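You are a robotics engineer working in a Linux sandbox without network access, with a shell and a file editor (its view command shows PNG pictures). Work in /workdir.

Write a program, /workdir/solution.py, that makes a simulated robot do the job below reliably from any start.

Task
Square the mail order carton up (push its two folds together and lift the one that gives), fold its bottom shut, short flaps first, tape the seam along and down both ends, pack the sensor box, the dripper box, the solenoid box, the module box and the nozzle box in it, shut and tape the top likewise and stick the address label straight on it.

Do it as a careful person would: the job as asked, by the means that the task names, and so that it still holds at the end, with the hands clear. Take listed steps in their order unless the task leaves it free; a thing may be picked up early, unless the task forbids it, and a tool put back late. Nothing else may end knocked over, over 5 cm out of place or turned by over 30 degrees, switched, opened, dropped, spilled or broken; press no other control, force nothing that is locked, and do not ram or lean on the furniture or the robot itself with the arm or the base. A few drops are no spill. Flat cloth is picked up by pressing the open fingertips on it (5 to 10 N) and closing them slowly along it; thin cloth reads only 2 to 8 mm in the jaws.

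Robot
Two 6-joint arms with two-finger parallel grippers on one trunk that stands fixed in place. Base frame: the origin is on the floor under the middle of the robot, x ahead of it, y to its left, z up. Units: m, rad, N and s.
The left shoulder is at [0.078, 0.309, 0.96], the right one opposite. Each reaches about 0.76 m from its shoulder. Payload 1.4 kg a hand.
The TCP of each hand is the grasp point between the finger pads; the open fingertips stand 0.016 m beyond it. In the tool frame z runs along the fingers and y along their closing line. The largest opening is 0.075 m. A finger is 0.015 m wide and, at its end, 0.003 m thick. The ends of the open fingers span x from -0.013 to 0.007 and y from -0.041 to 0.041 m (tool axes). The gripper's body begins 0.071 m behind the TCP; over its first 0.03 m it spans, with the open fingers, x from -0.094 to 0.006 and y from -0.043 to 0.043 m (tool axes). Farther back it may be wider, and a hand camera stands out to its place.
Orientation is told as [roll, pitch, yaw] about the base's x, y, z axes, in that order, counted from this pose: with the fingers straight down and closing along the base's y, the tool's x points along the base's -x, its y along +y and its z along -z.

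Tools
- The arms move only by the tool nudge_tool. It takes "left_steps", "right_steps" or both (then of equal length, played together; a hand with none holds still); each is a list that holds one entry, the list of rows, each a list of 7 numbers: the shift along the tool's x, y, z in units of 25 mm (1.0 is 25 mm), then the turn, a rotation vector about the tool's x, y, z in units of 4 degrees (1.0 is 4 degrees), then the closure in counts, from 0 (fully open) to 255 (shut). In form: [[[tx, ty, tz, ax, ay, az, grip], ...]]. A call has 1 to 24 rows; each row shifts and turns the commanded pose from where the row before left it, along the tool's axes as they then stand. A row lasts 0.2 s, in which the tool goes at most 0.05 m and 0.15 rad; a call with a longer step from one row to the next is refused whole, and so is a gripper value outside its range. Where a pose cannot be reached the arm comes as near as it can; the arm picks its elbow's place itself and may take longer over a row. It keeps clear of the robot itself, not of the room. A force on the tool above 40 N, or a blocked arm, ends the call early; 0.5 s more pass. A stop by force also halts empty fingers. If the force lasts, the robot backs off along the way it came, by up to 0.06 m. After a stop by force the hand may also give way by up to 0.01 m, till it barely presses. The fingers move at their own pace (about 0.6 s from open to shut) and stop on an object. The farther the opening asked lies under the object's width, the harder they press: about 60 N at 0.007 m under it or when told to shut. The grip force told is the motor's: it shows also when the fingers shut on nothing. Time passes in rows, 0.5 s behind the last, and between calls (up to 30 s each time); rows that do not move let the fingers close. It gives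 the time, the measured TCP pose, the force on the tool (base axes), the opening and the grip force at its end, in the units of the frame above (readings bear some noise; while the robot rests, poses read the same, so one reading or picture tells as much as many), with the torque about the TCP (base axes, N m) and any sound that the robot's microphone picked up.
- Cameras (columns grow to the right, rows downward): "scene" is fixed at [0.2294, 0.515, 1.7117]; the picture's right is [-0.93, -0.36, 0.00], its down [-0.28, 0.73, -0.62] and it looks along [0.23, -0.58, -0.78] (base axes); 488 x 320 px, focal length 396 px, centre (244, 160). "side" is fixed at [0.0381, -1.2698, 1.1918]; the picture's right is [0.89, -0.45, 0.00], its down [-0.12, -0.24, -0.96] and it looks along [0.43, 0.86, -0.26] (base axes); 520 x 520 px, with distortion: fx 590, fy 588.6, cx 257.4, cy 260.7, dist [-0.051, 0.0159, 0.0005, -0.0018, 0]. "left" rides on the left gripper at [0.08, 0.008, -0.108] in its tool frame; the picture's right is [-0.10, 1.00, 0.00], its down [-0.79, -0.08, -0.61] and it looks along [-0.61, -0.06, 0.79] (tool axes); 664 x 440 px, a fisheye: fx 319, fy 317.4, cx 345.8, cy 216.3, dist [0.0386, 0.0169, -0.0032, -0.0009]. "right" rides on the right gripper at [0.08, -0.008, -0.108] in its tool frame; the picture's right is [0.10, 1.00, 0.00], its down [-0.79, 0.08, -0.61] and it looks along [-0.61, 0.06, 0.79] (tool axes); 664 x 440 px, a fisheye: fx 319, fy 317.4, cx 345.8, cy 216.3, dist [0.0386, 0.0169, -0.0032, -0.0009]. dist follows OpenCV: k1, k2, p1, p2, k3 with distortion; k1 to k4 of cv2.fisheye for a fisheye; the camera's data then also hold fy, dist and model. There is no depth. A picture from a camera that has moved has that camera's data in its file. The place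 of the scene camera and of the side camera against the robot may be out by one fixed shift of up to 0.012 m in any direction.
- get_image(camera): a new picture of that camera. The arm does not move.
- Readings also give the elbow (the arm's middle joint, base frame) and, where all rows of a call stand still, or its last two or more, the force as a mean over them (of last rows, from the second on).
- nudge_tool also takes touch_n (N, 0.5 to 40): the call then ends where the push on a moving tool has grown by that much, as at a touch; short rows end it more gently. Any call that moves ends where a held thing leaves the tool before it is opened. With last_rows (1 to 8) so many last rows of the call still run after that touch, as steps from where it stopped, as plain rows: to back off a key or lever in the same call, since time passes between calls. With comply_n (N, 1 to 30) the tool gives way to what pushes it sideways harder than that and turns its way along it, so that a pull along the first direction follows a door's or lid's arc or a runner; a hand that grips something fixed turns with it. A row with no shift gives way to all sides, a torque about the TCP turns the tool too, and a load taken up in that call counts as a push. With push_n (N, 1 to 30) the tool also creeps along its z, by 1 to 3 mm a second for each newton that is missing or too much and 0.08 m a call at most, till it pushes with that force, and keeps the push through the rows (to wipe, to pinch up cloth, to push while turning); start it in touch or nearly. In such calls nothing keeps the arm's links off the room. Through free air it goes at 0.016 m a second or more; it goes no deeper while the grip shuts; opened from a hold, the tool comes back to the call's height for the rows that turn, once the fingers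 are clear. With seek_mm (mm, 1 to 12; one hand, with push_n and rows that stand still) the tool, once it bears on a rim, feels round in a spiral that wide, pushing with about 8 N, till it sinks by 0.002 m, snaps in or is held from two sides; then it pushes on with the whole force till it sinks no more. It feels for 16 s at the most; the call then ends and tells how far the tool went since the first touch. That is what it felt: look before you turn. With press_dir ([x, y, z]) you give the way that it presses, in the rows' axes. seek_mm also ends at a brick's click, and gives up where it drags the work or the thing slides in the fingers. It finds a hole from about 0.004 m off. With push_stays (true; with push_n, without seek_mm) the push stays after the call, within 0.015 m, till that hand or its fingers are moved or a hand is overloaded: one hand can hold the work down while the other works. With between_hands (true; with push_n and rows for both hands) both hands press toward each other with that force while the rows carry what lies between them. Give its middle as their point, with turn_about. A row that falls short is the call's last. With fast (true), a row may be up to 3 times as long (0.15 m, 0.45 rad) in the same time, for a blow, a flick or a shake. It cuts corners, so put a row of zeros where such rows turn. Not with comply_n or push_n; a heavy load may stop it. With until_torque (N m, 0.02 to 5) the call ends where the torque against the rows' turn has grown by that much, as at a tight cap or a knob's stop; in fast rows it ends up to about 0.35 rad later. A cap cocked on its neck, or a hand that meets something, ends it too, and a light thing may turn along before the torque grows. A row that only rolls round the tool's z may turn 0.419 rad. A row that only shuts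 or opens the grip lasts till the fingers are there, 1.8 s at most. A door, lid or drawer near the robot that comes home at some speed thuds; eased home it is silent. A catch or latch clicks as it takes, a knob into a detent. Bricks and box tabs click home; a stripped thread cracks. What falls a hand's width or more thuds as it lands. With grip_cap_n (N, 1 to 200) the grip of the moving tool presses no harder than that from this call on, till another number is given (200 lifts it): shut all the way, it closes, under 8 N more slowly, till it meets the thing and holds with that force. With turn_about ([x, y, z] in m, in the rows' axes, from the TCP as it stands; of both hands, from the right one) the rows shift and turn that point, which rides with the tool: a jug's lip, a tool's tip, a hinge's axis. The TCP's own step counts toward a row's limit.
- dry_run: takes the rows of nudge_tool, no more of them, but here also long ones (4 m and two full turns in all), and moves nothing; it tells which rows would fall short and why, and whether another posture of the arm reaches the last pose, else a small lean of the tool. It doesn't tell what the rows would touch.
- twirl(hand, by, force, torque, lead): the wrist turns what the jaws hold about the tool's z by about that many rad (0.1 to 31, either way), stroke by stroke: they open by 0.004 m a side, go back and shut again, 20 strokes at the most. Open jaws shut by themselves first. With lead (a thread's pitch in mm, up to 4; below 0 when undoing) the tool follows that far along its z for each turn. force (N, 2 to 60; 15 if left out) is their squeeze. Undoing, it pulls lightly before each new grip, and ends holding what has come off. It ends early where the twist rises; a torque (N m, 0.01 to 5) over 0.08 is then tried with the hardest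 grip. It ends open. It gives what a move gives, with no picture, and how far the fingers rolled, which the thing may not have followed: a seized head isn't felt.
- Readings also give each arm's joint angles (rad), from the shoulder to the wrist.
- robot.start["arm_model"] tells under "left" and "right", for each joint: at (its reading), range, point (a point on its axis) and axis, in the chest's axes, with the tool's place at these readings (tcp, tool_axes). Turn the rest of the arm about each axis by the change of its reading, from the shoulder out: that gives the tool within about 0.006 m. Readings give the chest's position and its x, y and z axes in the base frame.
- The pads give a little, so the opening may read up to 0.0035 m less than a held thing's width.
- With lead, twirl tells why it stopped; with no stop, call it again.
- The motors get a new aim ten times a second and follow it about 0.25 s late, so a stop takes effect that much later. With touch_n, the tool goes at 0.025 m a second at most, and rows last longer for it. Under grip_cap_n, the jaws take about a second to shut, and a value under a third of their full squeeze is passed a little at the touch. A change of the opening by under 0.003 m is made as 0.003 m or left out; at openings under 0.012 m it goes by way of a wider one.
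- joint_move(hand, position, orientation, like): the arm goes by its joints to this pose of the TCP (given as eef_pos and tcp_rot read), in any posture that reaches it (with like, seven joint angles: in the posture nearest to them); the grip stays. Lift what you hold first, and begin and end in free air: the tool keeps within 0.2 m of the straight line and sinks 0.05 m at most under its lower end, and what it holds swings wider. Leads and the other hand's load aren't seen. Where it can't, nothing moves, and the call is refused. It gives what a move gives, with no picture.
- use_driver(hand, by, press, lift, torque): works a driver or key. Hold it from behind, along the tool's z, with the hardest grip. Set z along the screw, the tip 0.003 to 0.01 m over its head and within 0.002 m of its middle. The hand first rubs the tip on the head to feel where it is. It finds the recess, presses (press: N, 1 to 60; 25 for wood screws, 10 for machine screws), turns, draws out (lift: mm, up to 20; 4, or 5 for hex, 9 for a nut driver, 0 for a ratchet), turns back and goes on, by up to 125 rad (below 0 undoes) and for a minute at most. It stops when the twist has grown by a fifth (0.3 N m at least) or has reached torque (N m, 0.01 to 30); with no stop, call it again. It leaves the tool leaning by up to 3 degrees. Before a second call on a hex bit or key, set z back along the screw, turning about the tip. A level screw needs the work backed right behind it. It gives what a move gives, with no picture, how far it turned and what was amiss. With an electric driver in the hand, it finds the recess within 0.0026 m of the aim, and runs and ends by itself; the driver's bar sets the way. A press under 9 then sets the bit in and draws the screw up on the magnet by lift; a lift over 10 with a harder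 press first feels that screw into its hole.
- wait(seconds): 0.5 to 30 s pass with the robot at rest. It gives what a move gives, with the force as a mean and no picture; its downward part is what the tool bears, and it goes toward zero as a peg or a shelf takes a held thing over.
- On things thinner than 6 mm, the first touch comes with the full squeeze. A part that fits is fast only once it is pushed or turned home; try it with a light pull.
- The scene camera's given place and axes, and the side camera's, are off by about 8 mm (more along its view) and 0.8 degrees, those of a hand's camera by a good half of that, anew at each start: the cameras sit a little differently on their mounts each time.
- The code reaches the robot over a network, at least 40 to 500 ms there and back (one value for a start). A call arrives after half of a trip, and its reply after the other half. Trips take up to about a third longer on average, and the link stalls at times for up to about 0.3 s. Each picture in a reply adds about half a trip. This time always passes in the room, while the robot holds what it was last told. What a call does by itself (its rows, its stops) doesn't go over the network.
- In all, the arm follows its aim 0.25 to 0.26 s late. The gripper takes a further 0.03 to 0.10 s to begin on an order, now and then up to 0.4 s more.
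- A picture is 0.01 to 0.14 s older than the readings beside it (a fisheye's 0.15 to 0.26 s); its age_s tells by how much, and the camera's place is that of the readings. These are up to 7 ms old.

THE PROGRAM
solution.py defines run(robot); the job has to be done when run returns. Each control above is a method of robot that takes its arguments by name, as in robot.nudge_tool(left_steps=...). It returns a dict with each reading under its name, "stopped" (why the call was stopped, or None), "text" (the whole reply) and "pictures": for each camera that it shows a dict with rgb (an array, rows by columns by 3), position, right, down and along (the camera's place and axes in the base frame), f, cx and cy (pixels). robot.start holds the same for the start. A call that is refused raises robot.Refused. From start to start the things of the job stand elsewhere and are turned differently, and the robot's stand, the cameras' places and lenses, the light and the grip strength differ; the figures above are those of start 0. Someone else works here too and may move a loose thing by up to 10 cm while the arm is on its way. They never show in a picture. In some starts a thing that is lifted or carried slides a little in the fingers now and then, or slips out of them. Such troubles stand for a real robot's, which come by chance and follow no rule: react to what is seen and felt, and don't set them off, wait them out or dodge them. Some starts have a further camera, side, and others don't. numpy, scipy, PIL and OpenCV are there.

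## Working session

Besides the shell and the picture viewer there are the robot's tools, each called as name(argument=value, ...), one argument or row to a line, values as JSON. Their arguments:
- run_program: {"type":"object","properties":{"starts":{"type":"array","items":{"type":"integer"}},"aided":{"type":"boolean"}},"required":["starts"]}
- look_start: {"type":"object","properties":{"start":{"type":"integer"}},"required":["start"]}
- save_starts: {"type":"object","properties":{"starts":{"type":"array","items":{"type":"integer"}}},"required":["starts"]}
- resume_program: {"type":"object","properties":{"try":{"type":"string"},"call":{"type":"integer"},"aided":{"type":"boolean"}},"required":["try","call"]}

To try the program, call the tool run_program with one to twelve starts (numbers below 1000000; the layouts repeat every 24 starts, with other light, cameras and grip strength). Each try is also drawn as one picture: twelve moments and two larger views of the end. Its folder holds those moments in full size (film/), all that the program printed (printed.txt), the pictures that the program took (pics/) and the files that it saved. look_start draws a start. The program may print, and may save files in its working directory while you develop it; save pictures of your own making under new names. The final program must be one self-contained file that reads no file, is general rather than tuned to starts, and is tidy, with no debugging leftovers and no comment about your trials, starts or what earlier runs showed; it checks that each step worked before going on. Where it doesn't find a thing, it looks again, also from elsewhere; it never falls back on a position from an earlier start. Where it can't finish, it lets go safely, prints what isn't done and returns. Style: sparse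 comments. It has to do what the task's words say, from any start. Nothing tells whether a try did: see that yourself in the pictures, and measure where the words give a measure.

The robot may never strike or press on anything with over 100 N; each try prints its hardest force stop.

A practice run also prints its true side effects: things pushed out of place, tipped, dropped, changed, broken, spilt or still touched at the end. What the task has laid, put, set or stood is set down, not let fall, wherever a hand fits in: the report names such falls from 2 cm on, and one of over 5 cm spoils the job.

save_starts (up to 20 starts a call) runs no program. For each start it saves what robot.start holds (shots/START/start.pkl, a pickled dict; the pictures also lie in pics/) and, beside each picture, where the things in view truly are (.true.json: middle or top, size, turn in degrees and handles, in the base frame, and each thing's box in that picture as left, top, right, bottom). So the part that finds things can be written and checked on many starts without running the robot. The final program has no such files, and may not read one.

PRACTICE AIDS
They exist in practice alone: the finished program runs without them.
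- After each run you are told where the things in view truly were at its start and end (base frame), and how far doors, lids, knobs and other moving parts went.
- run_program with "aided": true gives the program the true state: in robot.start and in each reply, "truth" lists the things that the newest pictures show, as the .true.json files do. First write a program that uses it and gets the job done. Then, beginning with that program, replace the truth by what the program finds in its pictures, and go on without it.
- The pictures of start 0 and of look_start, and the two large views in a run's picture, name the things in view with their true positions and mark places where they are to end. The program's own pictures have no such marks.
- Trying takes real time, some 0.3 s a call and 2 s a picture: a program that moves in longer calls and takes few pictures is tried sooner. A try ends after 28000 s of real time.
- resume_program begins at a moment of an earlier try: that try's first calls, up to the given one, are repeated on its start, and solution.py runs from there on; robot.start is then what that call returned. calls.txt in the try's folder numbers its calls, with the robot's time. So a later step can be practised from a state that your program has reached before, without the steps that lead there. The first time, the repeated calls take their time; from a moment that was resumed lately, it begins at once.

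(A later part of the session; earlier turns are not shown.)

```bash
cd /workdir; cat src/base.py src/kin.py src/cam.py src/carton.py src/arm.py
```

```text
import collections
import itertools
import math

import cv2
import numpy as np
from scipy.optimize import least_squares
from scipy.spatial.transform import Rotation as Rot

D2R = math.pi / 180
EX, EY, EZ = np.eye(3)
DOWN = np.diag([-1.0, 1.0, -1.0])


class Failed(Exception):
    pass


def norm(v):
    return np.linalg.norm(v, axis=-1)


def unit(v):
    v = np.asarray(v, float)
    return v / norm(v)[..., None]


def rotv(v):
    return cv2.Rodrigues(np.asarray(v, float))[0]


def logr(R):
    return Rot.from_matrix(R).as_rotvec()


def turn(axis, angle):
    angle = np.asarray(angle, float)
    R = np.zeros(angle.shape + (3, 3))
    i, j = (axis + 1) % 3, (axis + 2) % 3
    R[..., axis, axis] = 1
    R[..., i, i] = R[..., j, j] = np.cos(angle)
    R[..., j, i] = np.sin(angle)
    R[..., i, j] = -R[..., j, i]
    return R


def rx(a):
    return turn(0, a)


def ry(a):
    return turn(1, a)


def rz(a):
    return turn(2, a)


def pose(p, R=np.eye(3)):
    p = np.asarray(p, float)
    T = np.zeros(np.broadcast_shapes(p.shape[:-1], R.shape[:-2]) + (4, 4))
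    T[..., :3, :3], T[..., :3, 3], T[..., 3, 3] = R, p, 1
    return T


def inv(T):
    R = np.swapaxes(T[..., :3, :3], -1, -2)
    return pose(-(R @ T[..., :3, 3:])[..., 0], R)


def apply(T, p):
    return np.asarray(p, float) @ T[:3, :3].T + T[:3, 3]


def small(x):
    return pose(x[:3], rotv(x[3:6]))


def between(A, B, t):
    return pose(A[:3, 3] + (B[:3, 3] - A[:3, 3]) * t, A[:3, :3] @ rotv(logr(A[:3, :3].T @ B[:3, :3]) * t))


def apart(A, B):
    return norm(A[:3, 3] - B[:3, 3]), norm(logr(A[:3, :3].T @ B[:3, :3]))


def wrap(a, period=2 * math.pi):
    return (a + period / 2) % period - period / 2


def grid(*axes):
    return np.array(list(itertools.product(*axes)), float).T


# ---------------------------------------------------------------- kinematics
SIDE = {"left": 1.0, "right": -1.0}
UPPER, FORE, FORE_UP, WRIST, HAND, HAND_OFF, TIP = 0.264, 0.245, 0.06, 0.074, 0.1663, 0.044, 0.016
Q_LO = np.array([-2.5, -1.536, -1.30, -3.107, -1.536, -2.059])
Q_HI = np.array([2.5, 2.059, 1.484, -0.035, 1.536, 2.059])


def joints_of(hand, angles):
    a, s = angles, -SIDE[hand]
    return np.array([s * a[0], a[1], a[3] - math.pi / 2, a[4] - math.pi / 2, s * (a[5] - math.pi / 2), s * a[6]])


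def chain(hand, q):
    """Points on the six joint axes, the axes, and the tool pose."""
    R0 = rz(q[..., 0])
    R1 = R0 @ ry(q[..., 1])
    R2 = R1 @ ry(q[..., 2])
    R3 = R2 @ ry(q[..., 3])
    R = R3 @ rx(-q[..., 4]) @ rz(-q[..., 5]) @ DOWN
    p0 = np.array([0.06, 0.3 * SIDE[hand], 0.96]) + 0 * R0[..., 0]
    p1 = p0 + 0.02 * R0[..., 0]
    p2 = p1 + UPPER * R1[..., 2]
    p3 = p2 + FORE * R2[..., 0] + FORE_UP * R2[..., 2]
    p4 = p3 - WRIST * R3[..., 2]
    n = R0[..., 1]
    return (np.stack([p0, p1, p2, p3, p4, p4], -2), np.stack([R0[..., 2], n, n, n, -R3[..., 0], R[..., 2]], -2),
            pose(p4 + HAND * R[..., 2] + HAND_OFF * R[..., 0], R))


def fk(hand, q):
    return chain(hand, q)[2]


def ik(hand, T):
    """Joint angles for a tool pose, and how much farther the arm could stretch."""
    R = T[..., :3, :3]
    w = T[..., :3, 3] - HAND * R[..., 2] - HAND_OFF * R[..., 0] - [0.06, 0.3 * SIDE[hand], 0.96]
    q0 = np.arctan2(w[..., 1], w[..., 0])
    M = rz(-q0) @ R @ DOWN
    tilt = wrap(np.arctan2(M[..., 0, 2], M[..., 2, 2]) + 1) - 1
    q4 = np.arcsin(np.clip(M[..., 1, 2], -1, 1))
    q5 = -np.arctan2(M[..., 1, 0], M[..., 1, 1])
    r = np.hypot(w[..., 0], w[..., 1]) - 0.02 + WRIST * np.sin(tilt)
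    z = w[..., 2] + WRIST * np.cos(tilt)
    fore, d = math.hypot(FORE, FORE_UP), np.hypot(r, z)
    bend = np.arccos(np.clip((d * d - UPPER ** 2 - fore ** 2) / (2 * UPPER * fore), -1, 1))
    q1 = np.arctan2(r, z) - np.arctan2(fore * np.sin(bend), UPPER + fore * np.cos(bend))
    q2 = bend - math.atan2(FORE, FORE_UP)
    return np.stack([q0, q1, q2, tilt - q1 - q2, q4, q5], -1), UPPER + fore - d


def frame(z, x=None, y=None):
    """Tool axes with the fingers along z and the x (or y) axis as near as can be to the given one."""
    z = unit(z)
    y = unit(np.cross(z, x if y is None else np.cross(y, z)))
    z = z + 0 * y
    return np.stack([np.cross(y, z), y, z], -1)


def aimed(heading, lean, roll=0.0):
    """Tool axes that lean from straight down toward a heading, rolled from the camera's being underneath."""
    return rz(heading) @ ry(-np.asarray(lean, float)) @ DOWN @ rz(roll)


def tip_pose(tip, R):
    return pose(np.asarray(tip, float) - TIP * R[..., 2], R)


# ---------------------------------------------------------------- cameras
class View:
    """One picture with its camera model; T is the camera's pose (x right, y down, z along)."""

    def __init__(self, pic):
        self.rgb = pic["rgb"]
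        self.size = np.array(self.rgb.shape[1::-1])
        self.f = np.array([pic["f"], pic.get("fy", pic["f"])], float)
        self.c = np.array([pic["cx"], pic["cy"]], float)
        self.model = pic.get("model")
        self.dist = np.array(pic.get("dist", [0] * 5), float)
        u, _, vt = np.linalg.svd(np.array([pic["right"], pic["down"], pic["along"]], float).T)
        self.T = pose(pic["position"], u @ vt)

    def _bend(self, th):
        k, t2 = self.dist, th * th
        return th * (1 + t2 * (k[0] + t2 * (k[1] + t2 * (k[2] + t2 * k[3]))))

    def project(self, pts, T=None):
        T = self.T if T is None else T
        p = (np.asarray(pts, float) - T[:3, 3]) @ T[:3, :3]
        if self.model == "fisheye":
            r = np.hypot(p[..., 0], p[..., 1]) + 1e-12
            xy = p[..., :2] * (self._bend(np.minimum(np.arctan2(r, p[..., 2]), 1.7)) / r)[..., None]
        else:
            xy = p[..., :2] / np.maximum(p[..., 2:], 1e-3)
            r2 = np.minimum((xy ** 2).sum(-1, keepdims=True), 2.0)
            xy = xy * (1 + r2 * (self.dist[0] + r2 * self.dist[1]))
        return xy * self.f + self.c

    def rays(self, uv):
        xy = (np.asarray(uv, float) - self.c) / self.f
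        if self.model == "fisheye":
            rd = np.linalg.norm(xy, axis=-1, keepdims=True) + 1e-12
            th = rd.copy()
            for _ in range(8):
                th = th * rd / self._bend(th)
            d = np.concatenate([xy / rd * np.sin(th), np.cos(th)], -1)
        else:
            und = xy
            for _ in range(5):
                r2 = (und ** 2).sum(-1, keepdims=True)
                und = xy / (1 + r2 * (self.dist[0] + r2 * self.dist[1]))
            d = np.concatenate([und, np.ones_like(und[..., :1])], -1)
            d /= np.linalg.norm(d, axis=-1, keepdims=True)
        return d @ self.T[:3, :3].T

    def sample(self, img, uv):
        uv = np.asarray(uv, np.float32).reshape(-1, uv.shape[-2], 2) if uv.size else np.zeros((1, 1, 2), np.float32)
        return cv2.remap(img, uv[..., 0], uv[..., 1], cv2.INTER_LINEAR, borderMode=cv2.BORDER_REPLICATE)


# ---------------------------------------------------------------- the carton's shape
TABLE = 0.74
LONG, WIDE, CARD = 0.24, 0.17, 0.0035
HIGH_LONG, HIGH_SHORT, FLAP, SLOT = 0.0505, 0.047, 0.0865, 0.002
WALLS = ("front", "right", "back", "left")


def wall_frames(shear):
    """Wall frames in the carton's frame: x from bottom to top, z inward, origin on the card's mid-plane."""
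    c, s = math.cos(shear), math.sin(shear)
    corners = np.array([[0, LONG / 2, 0], [0, -LONG / 2, 0], [0, -LONG / 2 - WIDE * c, WIDE * s],
                        [0, LONG / 2 - WIDE * c, WIDE * s]]) + [0, 0, CARD / 2]
    frames = []
    for i, turn in enumerate((0, -shear, math.pi, math.pi - shear)):
        R = rx(turn)
        frames.append(pose((corners[i] + corners[(i + 1) % 4]) / 2 - R[:, 2] * CARD / 2, R))
    return frames


def carton_plates(T, shear, bottom, top):
    """Poses and half sizes of the four walls, the four bottom flaps and the four top flaps."""
    poses, halves = [None] * 12, [None] * 12
    for i, W in enumerate(wall_frames(shear)):
        W = T @ W
        high, half = (HIGH_SHORT, WIDE / 2) if i % 2 else (HIGH_LONG, LONG / 2)
        poses[i], halves[i] = W, (high, half, CARD / 2)
        for k, end, angle in ((4, -1, bottom[i]), (8, 1, top[i])):
            R = ry(-end * angle)
            poses[k + i] = W @ pose(np.array([end * high, 0, 0]) + end * FLAP / 2 * R[:, 0], R)
            halves[k + i] = (FLAP / 2, half - SLOT, CARD / 2)
    return np.array(poses), np.array(halves)


class Carton:
    """Its frame lies in the front wall: x runs from bottom to top, y along the seams, z toward the back wall."""

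    def __init__(self, T, shear=2 * D2R, flaps=np.zeros((2, 4))):
        self.T, self.shear, self.flaps = T, shear, np.array(flaps, float)

    def but(self, **changes):
        return Carton(**{"T": self.T, "shear": self.shear, "flaps": self.flaps, **changes})

    def plates(self):
        return carton_plates(self.T, self.shear, *self.flaps)

    def boxes(self, without=()):
        return [box for i, box in enumerate(zip(*self.plates())) if i not in without]

    @property
    def middle(self):
        return self.T @ pose([0, -WIDE / 2 * math.cos(self.shear), CARD / 2 + WIDE / 2 * math.sin(self.shear)])

    def folded(self, end, walls, angle):
        flaps = self.flaps.copy()
        flaps[end, list(walls)] = angle
        return self.but(flaps=flaps)

    def on_flap(self, end, wall, radius, along=0.0, off=0.0):
        """A point on the outer face of a flap, counted from its crease."""
        return apply(self.plates()[0][4 + 4 * end + wall], [(2 * end - 1) * (radius - FLAP / 2), along, -CARD / 2 - off])

    @property
    def upper(self):
        return int(self.T[2, 0] > 0)

    @property
    def stands(self):
        return bool(abs(self.T[2, 0]) > 0.7)

    def toppled(self):
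        """The carton as it would rest, where it is, on a long wall, a short wall and either end."""
        for T in (*inv(np.array(wall_frames(self.shear)[:2])), *pose(np.zeros(3), ry([math.pi / 2, -math.pi / 2]))):
            c = self.but(T=T)
            low = min(P[2, 3] - np.abs(P[2, :3]) @ half for P, half in c.boxes())
            yield c.but(T=pose([*(self.middle - c.middle)[:2, 3], TABLE - low]) @ T)

    def moved(self, M):
        self.T = M @ self.T


# ---------------------------------------------------------------- arms
LEADS = np.array([[0.0] * 6, [0.006, 0.025, 0.017, 0.022, 0.018, 0.016], [-0.006, -0.028, -0.027, -0.023, -0.018, -0.016]])
FINE = np.array([0.0015, 0.0015, 0.002, 0.003, 0.004, 0.006])
STIFF = np.array([80.0, 80.0, 80.0, 10.0, 10.0, 10.0])
# calibration: joint zeros, camera mount, sag per N m, gear play, arm mount
CAL_MEAN = np.r_[np.zeros(12), 0, 0.0004, 0.0004, 0.008, 0.012, 0, -0.003, -0.001, -0.0006, -0.0013, -0.0017, -0.0015,
                 0, 0, -0.003, -0.002, -0.015, 0]
CAL_SIGMA = np.r_[0.008, 0.02, 0.025, 0.05, 0.035, 0.06, [0.003] * 3, [0.005] * 3, 1e-4, 0.0008, 0.001, 0.002, 0.003,
                  1e-4, [0.0007] * 6, [0.012] * 2, 0.005, 0.004, 0.008, 0.002]
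# spheres (x, y, z, radius) that fill a finger, counted from its pad, and the rest of the hand
FINGER = np.array([[0, 0.002, 0.012, 0.004], [-0.003, 0.003, -0.002, 0.007], [-0.008, 0.006, -0.02, 0.011],
                   [-0.014, 0.008, -0.037, 0.014], [-0.009, 0.011, -0.055, 0.014], [-0.036, 0.008, -0.052, 0.015],
                   [-0.06, 0.006, -0.058, 0.012], [-0.084, 0.004, -0.061, 0.010]])
FINGER_HULL = np.array([[x, y * w, -0.074] for x, w in ((0.005, 0.024), (-0.094, 0.01)) for y in (-1, 1)])
PALM = np.array([[x, y, -0.083, 0.02] for x in (-0.012, -0.044, -0.076) for y in (-0.026, 0.026)]
                + [[-0.044, 0, z, 0.033] for z in (-0.11, -0.14, -0.172)]
                + [[0.01, 0, -0.13, 0.01], [0.045, 0, -0.128, 0.01], [0.088, 0, -0.122, 0.02]])
TRUNK = [(pose([0.045, 0, 0.865]), np.array([0.13, 0.425, 0.045])), (pose([-0.04, 0, 1.3]), np.array([0.05, 0.05, 0.45]))]


def camera_mount(hand):
    s = SIDE[hand]
    along = unit([-0.609, -0.0595 * s, 0.791])
    return pose([0.0797, 0.0083 * s, -0.108], frame(along, x=[-0.0975 * s, 0.9952, 0.0005]))


def load_torques(points, axes, at, force):
    return (np.cross(axes, at[..., None, :] - points) * force).sum(-1)


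def weight_torques(hand, q, load=None):
    """Joint torques from the arm's own weight and from a held load (mass, place in the tool's frame)."""
    pts, axes, T = chain(hand, q)
    p1, p2, p3, p4 = np.moveaxis(pts, -2, 0)[1:5]
    parts = [(1, (p1 + p2) / 2, 1.0), (2, p2 * 0.55 + p3 * 0.45, 1.0), (3, (p3 + p4) / 2, 0.45), (4, p4, 0.4),
             (5, p4 + T[..., :3, 2] * 0.07, 0.65)]
    if load:
        parts.append((5, T[..., :3, 3] + T[..., :3, :3] @ load[1], load[0]))
    return sum(load_torques(pts, axes, p, -9.81 * m * EZ) * (np.arange(6) <= j) for j, p, m in parts)


def arm_mount(hand, cal):
    base = pose([0.06, 0.3 * SIDE[hand], 0.92])
    return base @ small(cal[24:30]) @ inv(base)


def true_pose(hand, cal, q, tau, play):
    return arm_mount(hand, cal) @ fk(hand, q + cal[:6] + cal[12:18] * tau + cal[18:24] * play)


class Arm:
    def __init__(self, hand):
        self.hand, self.side = hand, SIDE[hand]
        self.base = np.array([0.06, 0.3 * self.side, 0.96])
        self.cal = CAL_MEAN.copy()
        self.grip, self.gap = 0.0, 0.075
        self.load = self.push = self.holds = self.held = None
        self.point = TIP * EZ
        self.q = self.q_cmd = self.goal = None
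        self.synced = False
        self.play, self.way = np.zeros(6), np.zeros(6, int)
        self.leads = LEADS.copy()
        self.force = np.zeros(3)

    def read(self, reply):
        q = joints_of(self.hand, reply[self.hand + "_joint angles"])
        if self.q is not None:
            self.play = np.clip(self.play + (q - self.q) / 0.004, -1, 1)
        self.q = q
        self.gap = reply[self.hand + "_finger_gap"]
        self.force = np.array(reply[self.hand + "_contact_force"])

    def state(self):
        return self.q, weight_torques(self.hand, self.q, self.load) + self.push_torques(self.q), self.play

    def push_torques(self, q):
        if self.push is None:
            return 0.0
        pts, axes, T = chain(self.hand, q)
        return load_torques(pts, axes, T[..., :3, 3] + T[..., :3, :3] @ self.point, -self.push)

    def at(self, q):
        return true_pose(self.hand, self.cal, q, weight_torques(self.hand, q, self.load), 0.0)

    @property
    def T(self):
        return true_pose(self.hand, self.cal, *self.state())

    @property
    def tip(self):
        return apply(self.T, TIP * EZ)

    @property
    def mount(self):
        return camera_mount(self.hand) @ small(self.cal[6:12])

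    def release(self):
        self.load = self.holds = self.held = None

    def heading(self, p):
        return math.atan2(p[1] - self.base[1], p[0] - self.base[0])

    def solve(self, T):
        """Joint readings at which the tool truly has this pose, and their margin to the limits."""
        q, stretch = ik(self.hand, inv(arm_mount(self.hand, self.cal)) @ T)
        q = q - self.cal[:6] - self.cal[12:18] * (weight_torques(self.hand, q, self.load) + self.push_torques(q))
        return q, np.minimum(np.minimum(q - Q_LO, Q_HI - q).min(-1), 8 * (stretch - 0.004))

    def body(self, q, gap=None):
        """Centres and radii of spheres that fill the arm and what it holds; the fingertips come first."""
        pts, axes, T = chain(self.hand, q + self.cal[:6])
        finger = FINGER + [0, (self.gap if gap is None else gap) / 2, 0, 0]
        local = [np.stack([finger, finger * [1, -1, 1, 1]], 1).reshape(-1, 4), PALM]
        local = np.vstack(local + ([] if self.held is None else [self.held]))
        p1, p2, p3, p4 = np.moveaxis(pts, -2, 0)[1:5]
        knee = p2 + FORE_UP * unit(np.cross(p3 - p2, axes[..., 1, :]))
        links = [(p4 - 0.062 * axes[..., 4, :], 0.042), (p3, 0.046), (p2, 0.056), (knee, 0.046)]
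        links += [(p3 + (knee - p3) * t, 0.032) for t in (0.2, 0.4, 0.6, 0.8)]
        links += [(p1 + (p2 - p1) * t, 0.045) for t in (0.25, 0.5, 0.75)]
        centres = np.concatenate([local[:, :3] @ np.swapaxes(T[..., :3, :3], -1, -2) + T[..., None, :3, 3],
                                  np.stack([p for p, _ in links], -2)], -2)
        return apply(arm_mount(self.hand, self.cal), centres), np.r_[local[:, 3], [r for _, r in links]]

    def commands(self, qs):
        """Motor aims that lead the wanted joint path by the friction's lag and by the give under load and push."""
        qs = np.array(qs)
        give = (weight_torques(self.hand, qs, self.load) - weight_torques(self.hand, qs) + self.push_torques(qs)) / STIFF
        leads, here = [], self.q
        for q in qs:
            moves = np.abs(q - here) > FINE
            self.way = np.where(moves, np.sign(q - here), self.way).astype(int)
            here = np.where(moves, q, here)
            leads.append(self.leads[self.way, np.arange(6)])
        self.wanted = qs[-1]
        return np.clip(qs + leads - give, Q_LO + 0.005, Q_HI - 0.005)

    def learn(self, gain):
        """Corrects the leads by what a move through free air has left over."""
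        self.leads[self.way, np.arange(6)] += gain * np.clip(self.wanted - self.q, -0.02, 0.02)
        self.leads = np.clip(self.leads, LEADS - 0.025, LEADS + 0.025)

    @property
    def miss(self):
        return norm(apply(self.T, self.point) - apply(self.goal, self.point))


def closure(gap):
    return float(np.clip(255 * (1 - gap / 0.075), 0, 255))


def between_joints(a, b, t):
    return a + (b - a) * t


def box_distance(points, boxes):
    """Signed distance from points to the nearest of the boxes, given as pairs of pose and half sizes."""
    nearest = np.full(points.shape[:-1], 1.0)
    for T, half in boxes:
        d = np.abs((points - T[:3, 3]) @ T[:3, :3]) - half
        nearest = np.minimum(nearest, norm(np.maximum(d, 0)) + np.minimum(d.max(-1), 0))
    return nearest


class Robot:
    """Moves both arms along paths of true tool poses."""

    def __init__(self, link):
        self.link = link
        self.left, self.right = Arm("left"), Arm("right")
        self.arms = (self.left, self.right)
        self.rng = np.random.default_rng(0)
        self.snapped = False
        self.read(link.start)

    def other(self, arm):
        return self.right if arm is self.left else self.left

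    def read(self, reply):
        for arm in self.arms:
            arm.read(reply)
        self.snapped |= "snap" in reply.get("text", "")
        return reply

    def sync(self, arm):
        T = fk(arm.hand, np.clip(arm.q, Q_LO + 0.01, Q_HI - 0.01))
        angles = Rot.from_matrix(T[:3, :3] @ DOWN).as_euler("xyz")
        try:
            self.read(self.link.joint_move(hand=arm.hand, position=T[:3, 3].tolist(), orientation=angles.tolist()))
            arm.q_cmd, arm.synced = ik(arm.hand, T)[0], True
        except self.link.Refused:
            arm.q_cmd, arm.synced = arm.q + arm.leads[arm.way, np.arange(6)] / 2, False
        arm.goal = arm.T

    def play(self, paths, hold=1, grips=None):
        """Plays joint paths of equal length, one entry a row."""
        aims = {arm: np.vstack([arm.q_cmd, arm.commands(qs)]) for arm, qs in paths.items()}
        count = len(next(iter(aims.values())))
        parts = np.ones(count - 1)
        for arm, qs in aims.items():
            T = fk(arm.hand, qs)
            D = inv(T[:-1]) @ T[1:]
            parts = np.maximum(parts, np.ceil(np.maximum(norm(D[:, :3, 3]) / 0.044, norm(logr(D[:, :3, :3])) / 0.13)))
        at = np.r_[np.concatenate([i + np.arange(n) / n for i, n in enumerate(parts)]), [count - 1] * (hold + 1)]
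        rows = {}
        for arm, qs in aims.items():
            aims[arm] = np.array([np.interp(at, np.arange(count), joint) for joint in qs.T]).T
            T = fk(arm.hand, aims[arm])
            D = inv(T[:-1]) @ T[1:]
            rows[arm] = np.c_[D[:, :3, 3] / 0.025, logr(D[:, :3, :3]) / (4 * D2R), np.full(len(D), arm.grip)]
            if grips and arm in grips:
                rows[arm][-hold - 2:, 6] = arm.grip = closure(grips[arm])
        for k in range(0, len(at) - 1, 24):
            reply = self.read(self.link.nudge_tool(**{a.hand + "_steps": [rows[a][k:k + 24].tolist()] for a in rows}))
            for arm in rows:
                arm.q_cmd = aims[arm][k + 1:k + 25][-1]
            if reply["stopped"] or "short" in reply["text"]:
                print("stopped:", reply["stopped"], [l[:200] for l in reply["text"].split("\n") if "short" in l], [(a.hand, a.q.round(2), a.force) for a in rows])  #dev
                for arm in rows:
                    self.sync(arm)
                raise Failed("a move was stopped")

    def follow(self, ways, speed=0.12, hold=1, grips=None):
        """Moves through tool poses on straight lines; two hands go through their lists in step."""
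        ways = {arm: [arm.goal, *np.reshape(w, (-1, 4, 4))] for arm, w in ways.items()}
        poses = {arm: [] for arm in ways}
        for i in range(1, max(len(w) for w in ways.values())):
            legs = {arm: (w[min(i, len(w)) - 1], w[min(i, len(w) - 1)]) for arm, w in ways.items()}
            n = max(1, *(math.ceil(max(d, a / 4) / speed / 0.2 - 0.1) for d, a in (apart(*g) for g in legs.values())))
            for arm, (A, B) in legs.items():
                poses[arm] += [between(A, B, (k + 1) / n) for k in range(n)]
        paths = {}
        for arm, w in poses.items():
            paths[arm], margin = arm.solve(np.array(w))
            if margin.min() < -0.2:
                raise Failed("a pose is out of the %s arm's reach" % arm.hand)
            if margin.min() < 0: print('   reach', arm.hand, margin.min().round(2), paths[arm][margin.argmin()])  #dev
        for arm, w in ways.items():
            arm.goal = w[-1]
        return self.play(paths, hold, grips)

    def settle(self, *arms, hold=2):
        """Takes up what is left between the tools and their goals."""
        return self.play({arm: [arm.solve(arm.goal)[0]] for arm in arms}, hold)

    def refine(self, *arms, within=0.0015):
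        """Brings tools that touch nothing close to their goals."""
        for _ in range(3):
            arms = [arm for arm in arms if arm.miss > within]
            if not arms:
                break
            for arm in arms:
                arm.learn(0.8)
            self.settle(*arms, hold=1)

    def jaws(self, gaps, **options):
        for arm, gap in gaps.items():
            arm.grip = closure(gap)
        self.read(self.link.nudge_tool(**{a.hand + "_steps": [[[0.0] * 6 + [a.grip]] * 2] for a in gaps}, **options))

    def clearance(self, arm, q, avoid, touch=(), gap=None, partner=True):
        """Room between the arm and the boxes to avoid, those that its fingertips may touch, and the other arm."""
        centres, radii = arm.body(q, gap)
        room = (box_distance(centres, avoid) - radii).min(-1)
        if len(avoid):
            hand, size = centres[..., :-11, :], radii[:-11]
            own = np.minimum(norm(hand - arm.base + 0.01 * EZ) - 0.078, norm(hand[..., None, :] - centres[..., None, -3:, :]).min(-1) - 0.04)
            room = np.min([room, (own - size).min(-1), (box_distance(centres[..., :-3, :], TRUNK) - radii[:-3]).min(-1)], 0)
        room = np.minimum(room, (box_distance(centres[..., 4:, :], touch) - radii[4:]).min(-1) + 0.006)
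        if partner is not False:
            other = self.other(arm)
            far, size = other.body(other.q if partner is True else partner)
            d = (centres ** 2).sum(-1)[..., None] + (far ** 2).sum(-1) - 2 * centres @ far.T
            room = np.minimum(room, (np.sqrt(np.maximum(d, 0)) - size - radii[:, None]).min((-1, -2)) - 0.01)
        return room

    def rate(self, arm, options, avoid, touch=(), gap=None, partner=True, keep=600, cost=0.0):
        """Scores rows of tool poses by their worst joint margin and room; 1 is ample, below 0 won't do."""
        q, margin = arm.solve(options)
        score = np.minimum(margin.min(-1) / 0.2, 1)
        best = np.argsort(cost - score)[:keep]
        best = best[score[best] > -0.5]
        room = np.full(len(score), -9.0)
        room[best] = self.clearance(arm, q[best], avoid, touch, gap, partner).min(-1) / 0.015
        return np.where(score > -0.5, np.minimum(score, room), score - 9)

    def choose(self, arm, options, avoid, touch=(), gap=None, partner=True, cost=0.0, what="a move"):
        score = self.rate(arm, options, avoid, touch, gap, partner, cost=cost)
        k = np.argmax(score - cost - 10 * (score < -0.3))
        if score[k] < 0.6: print('   tight', what, arm.hand, score[k].round(2), arm.solve(options[k])[1].min().round(2))  #dev
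        if score[k] < -0.3:
            raise Failed("the %s arm has no posture for %s" % (arm.hand, what))
        return k

    def thread(self, arm, options, avoid, touch, gap, partner=None, cost=0.0, what="a move"):
        """Picks one tool pose for each waypoint, so that all have room and each lies near the one before."""
        layers = []
        for k, poses in enumerate(options):
            score = self.rate(arm, poses[:, None], avoid[k], touch[k], gap, False if partner is None else partner[k], 900)
            price = np.broadcast_to(cost, options.shape[:2])[k] + 2 * (1 - score) ** 2
            best = np.argsort(price)[:400]
            q, total, back = arm.solve(poses[best])[0], price[best], None
            if layers:
                step = ((q[:, None] - layers[-1][1]) ** 2).sum(-1)
                sums = layers[-1][2] + 2 * step + 4 * step ** 2
                total, back = total + sums.min(1), sums.argmin(1)
            layers.append((best, q, total, back, score[best]))
        i, way, worst = layers[-1][2].argmin(), [], 1.0
        for poses, (best, _, _, back, score) in zip(options[::-1], layers[::-1]):
            way.append(poses[best[i]])
            worst, i = min(worst, score[i]), i if back is None else back[i]
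        if worst < 0.3: print('   tight', what, arm.hand, round(worst, 2))  #dev
        if worst < -0.4:
            raise Failed("the %s arm has no posture for %s" % (arm.hand, what))
        return np.array(way[::-1])

    def route(self, arm, end, avoid, gap):
        """Joint waypoints to the end that keep clear of things, from two trees grown toward each other."""
        ends = np.array([arm.q, end])
        own = self.clearance(arm, ends, avoid, gap=gap)

        def advance(a, b):
            qs = a + (b - a) * np.linspace(0, 1, 3 + int(np.abs(b - a).max() / 0.05))[:, None]
            near = np.abs(qs[:, None] - ends).max(-1)
            need = np.minimum(room, (np.minimum(own, room) - 0.003 + 0.04 * near).min(-1))
            blocked = np.flatnonzero(self.clearance(arm, qs, avoid, gap=gap) < need)
            return (b, True) if not len(blocked) else (qs[max(0, blocked[0] - 2)], False)

        def extend(tree, q):
            parent = min(tree, key=lambda node: norm(node[-1] - q))
            q, arrived = advance(parent[-1], q)
            if arrived or norm(q - parent[-1]) > 0.05:
                tree.append(parent + [q])
                return tree[-1], arrived
            return parent, False

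        for room in (0.025, 0.016, 0.009):
            if advance(*ends)[1]:
                return [end]
            trees = [[[q]] for q in ends]
            for i in range(300):
                side = i % 2
                q = between_joints(ends[side], ends[1 - side], self.rng.random() ** 2)
                q = q + self.rng.normal(size=6) * [0.3, 0.4, 0.4, 0.4, 0.3, 0.3] + [0, -0.3, 0, 0, 0, 0]
                first = extend(trees[side], np.clip(q, Q_LO + 0.1, Q_HI - 0.1))[0]
                second, met = extend(trees[1 - side], first[-1])
                if met:
                    path = (first + second[-2::-1])[::1 - 2 * side]
                    for _ in range(40):
                        (j, s), (k, t) = (divmod(x, 1) for x in np.sort(self.rng.random(2)) * (len(path) - 1))
                        j, k = int(j), int(k)
                        a, b = between_joints(*path[j:j + 2], s), between_joints(*path[k:k + 2], t)
                        if k > j and advance(a, b)[1]:
                            path = path[:j + 1] + [a, b] + path[k + 1:]
                    return path[1:]
        raise Failed("the %s arm finds no free way" % arm.hand)

    def go(self, arm, T, avoid, gap=None, pace=0.13, hold=1):
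        """Moves to a tool pose by the joints, round whatever is in the way."""
        end = np.clip(arm.solve(T)[0], Q_LO + 0.02, Q_HI - 0.02)
        path = np.array([arm.q] + self.route(arm, end, avoid, arm.gap))
        length = np.r_[0, np.cumsum(np.abs(np.diff(path, axis=0)).max(-1) + 1e-6)]
        at = np.linspace(0, length[-1], math.ceil(length[-1] / pace) + 1)[1:]
        arm.goal = T
        return self.play({arm: np.array([np.interp(at, length, joint) for joint in path.T]).T}, hold,
                         None if gap is None else {arm: gap})
```

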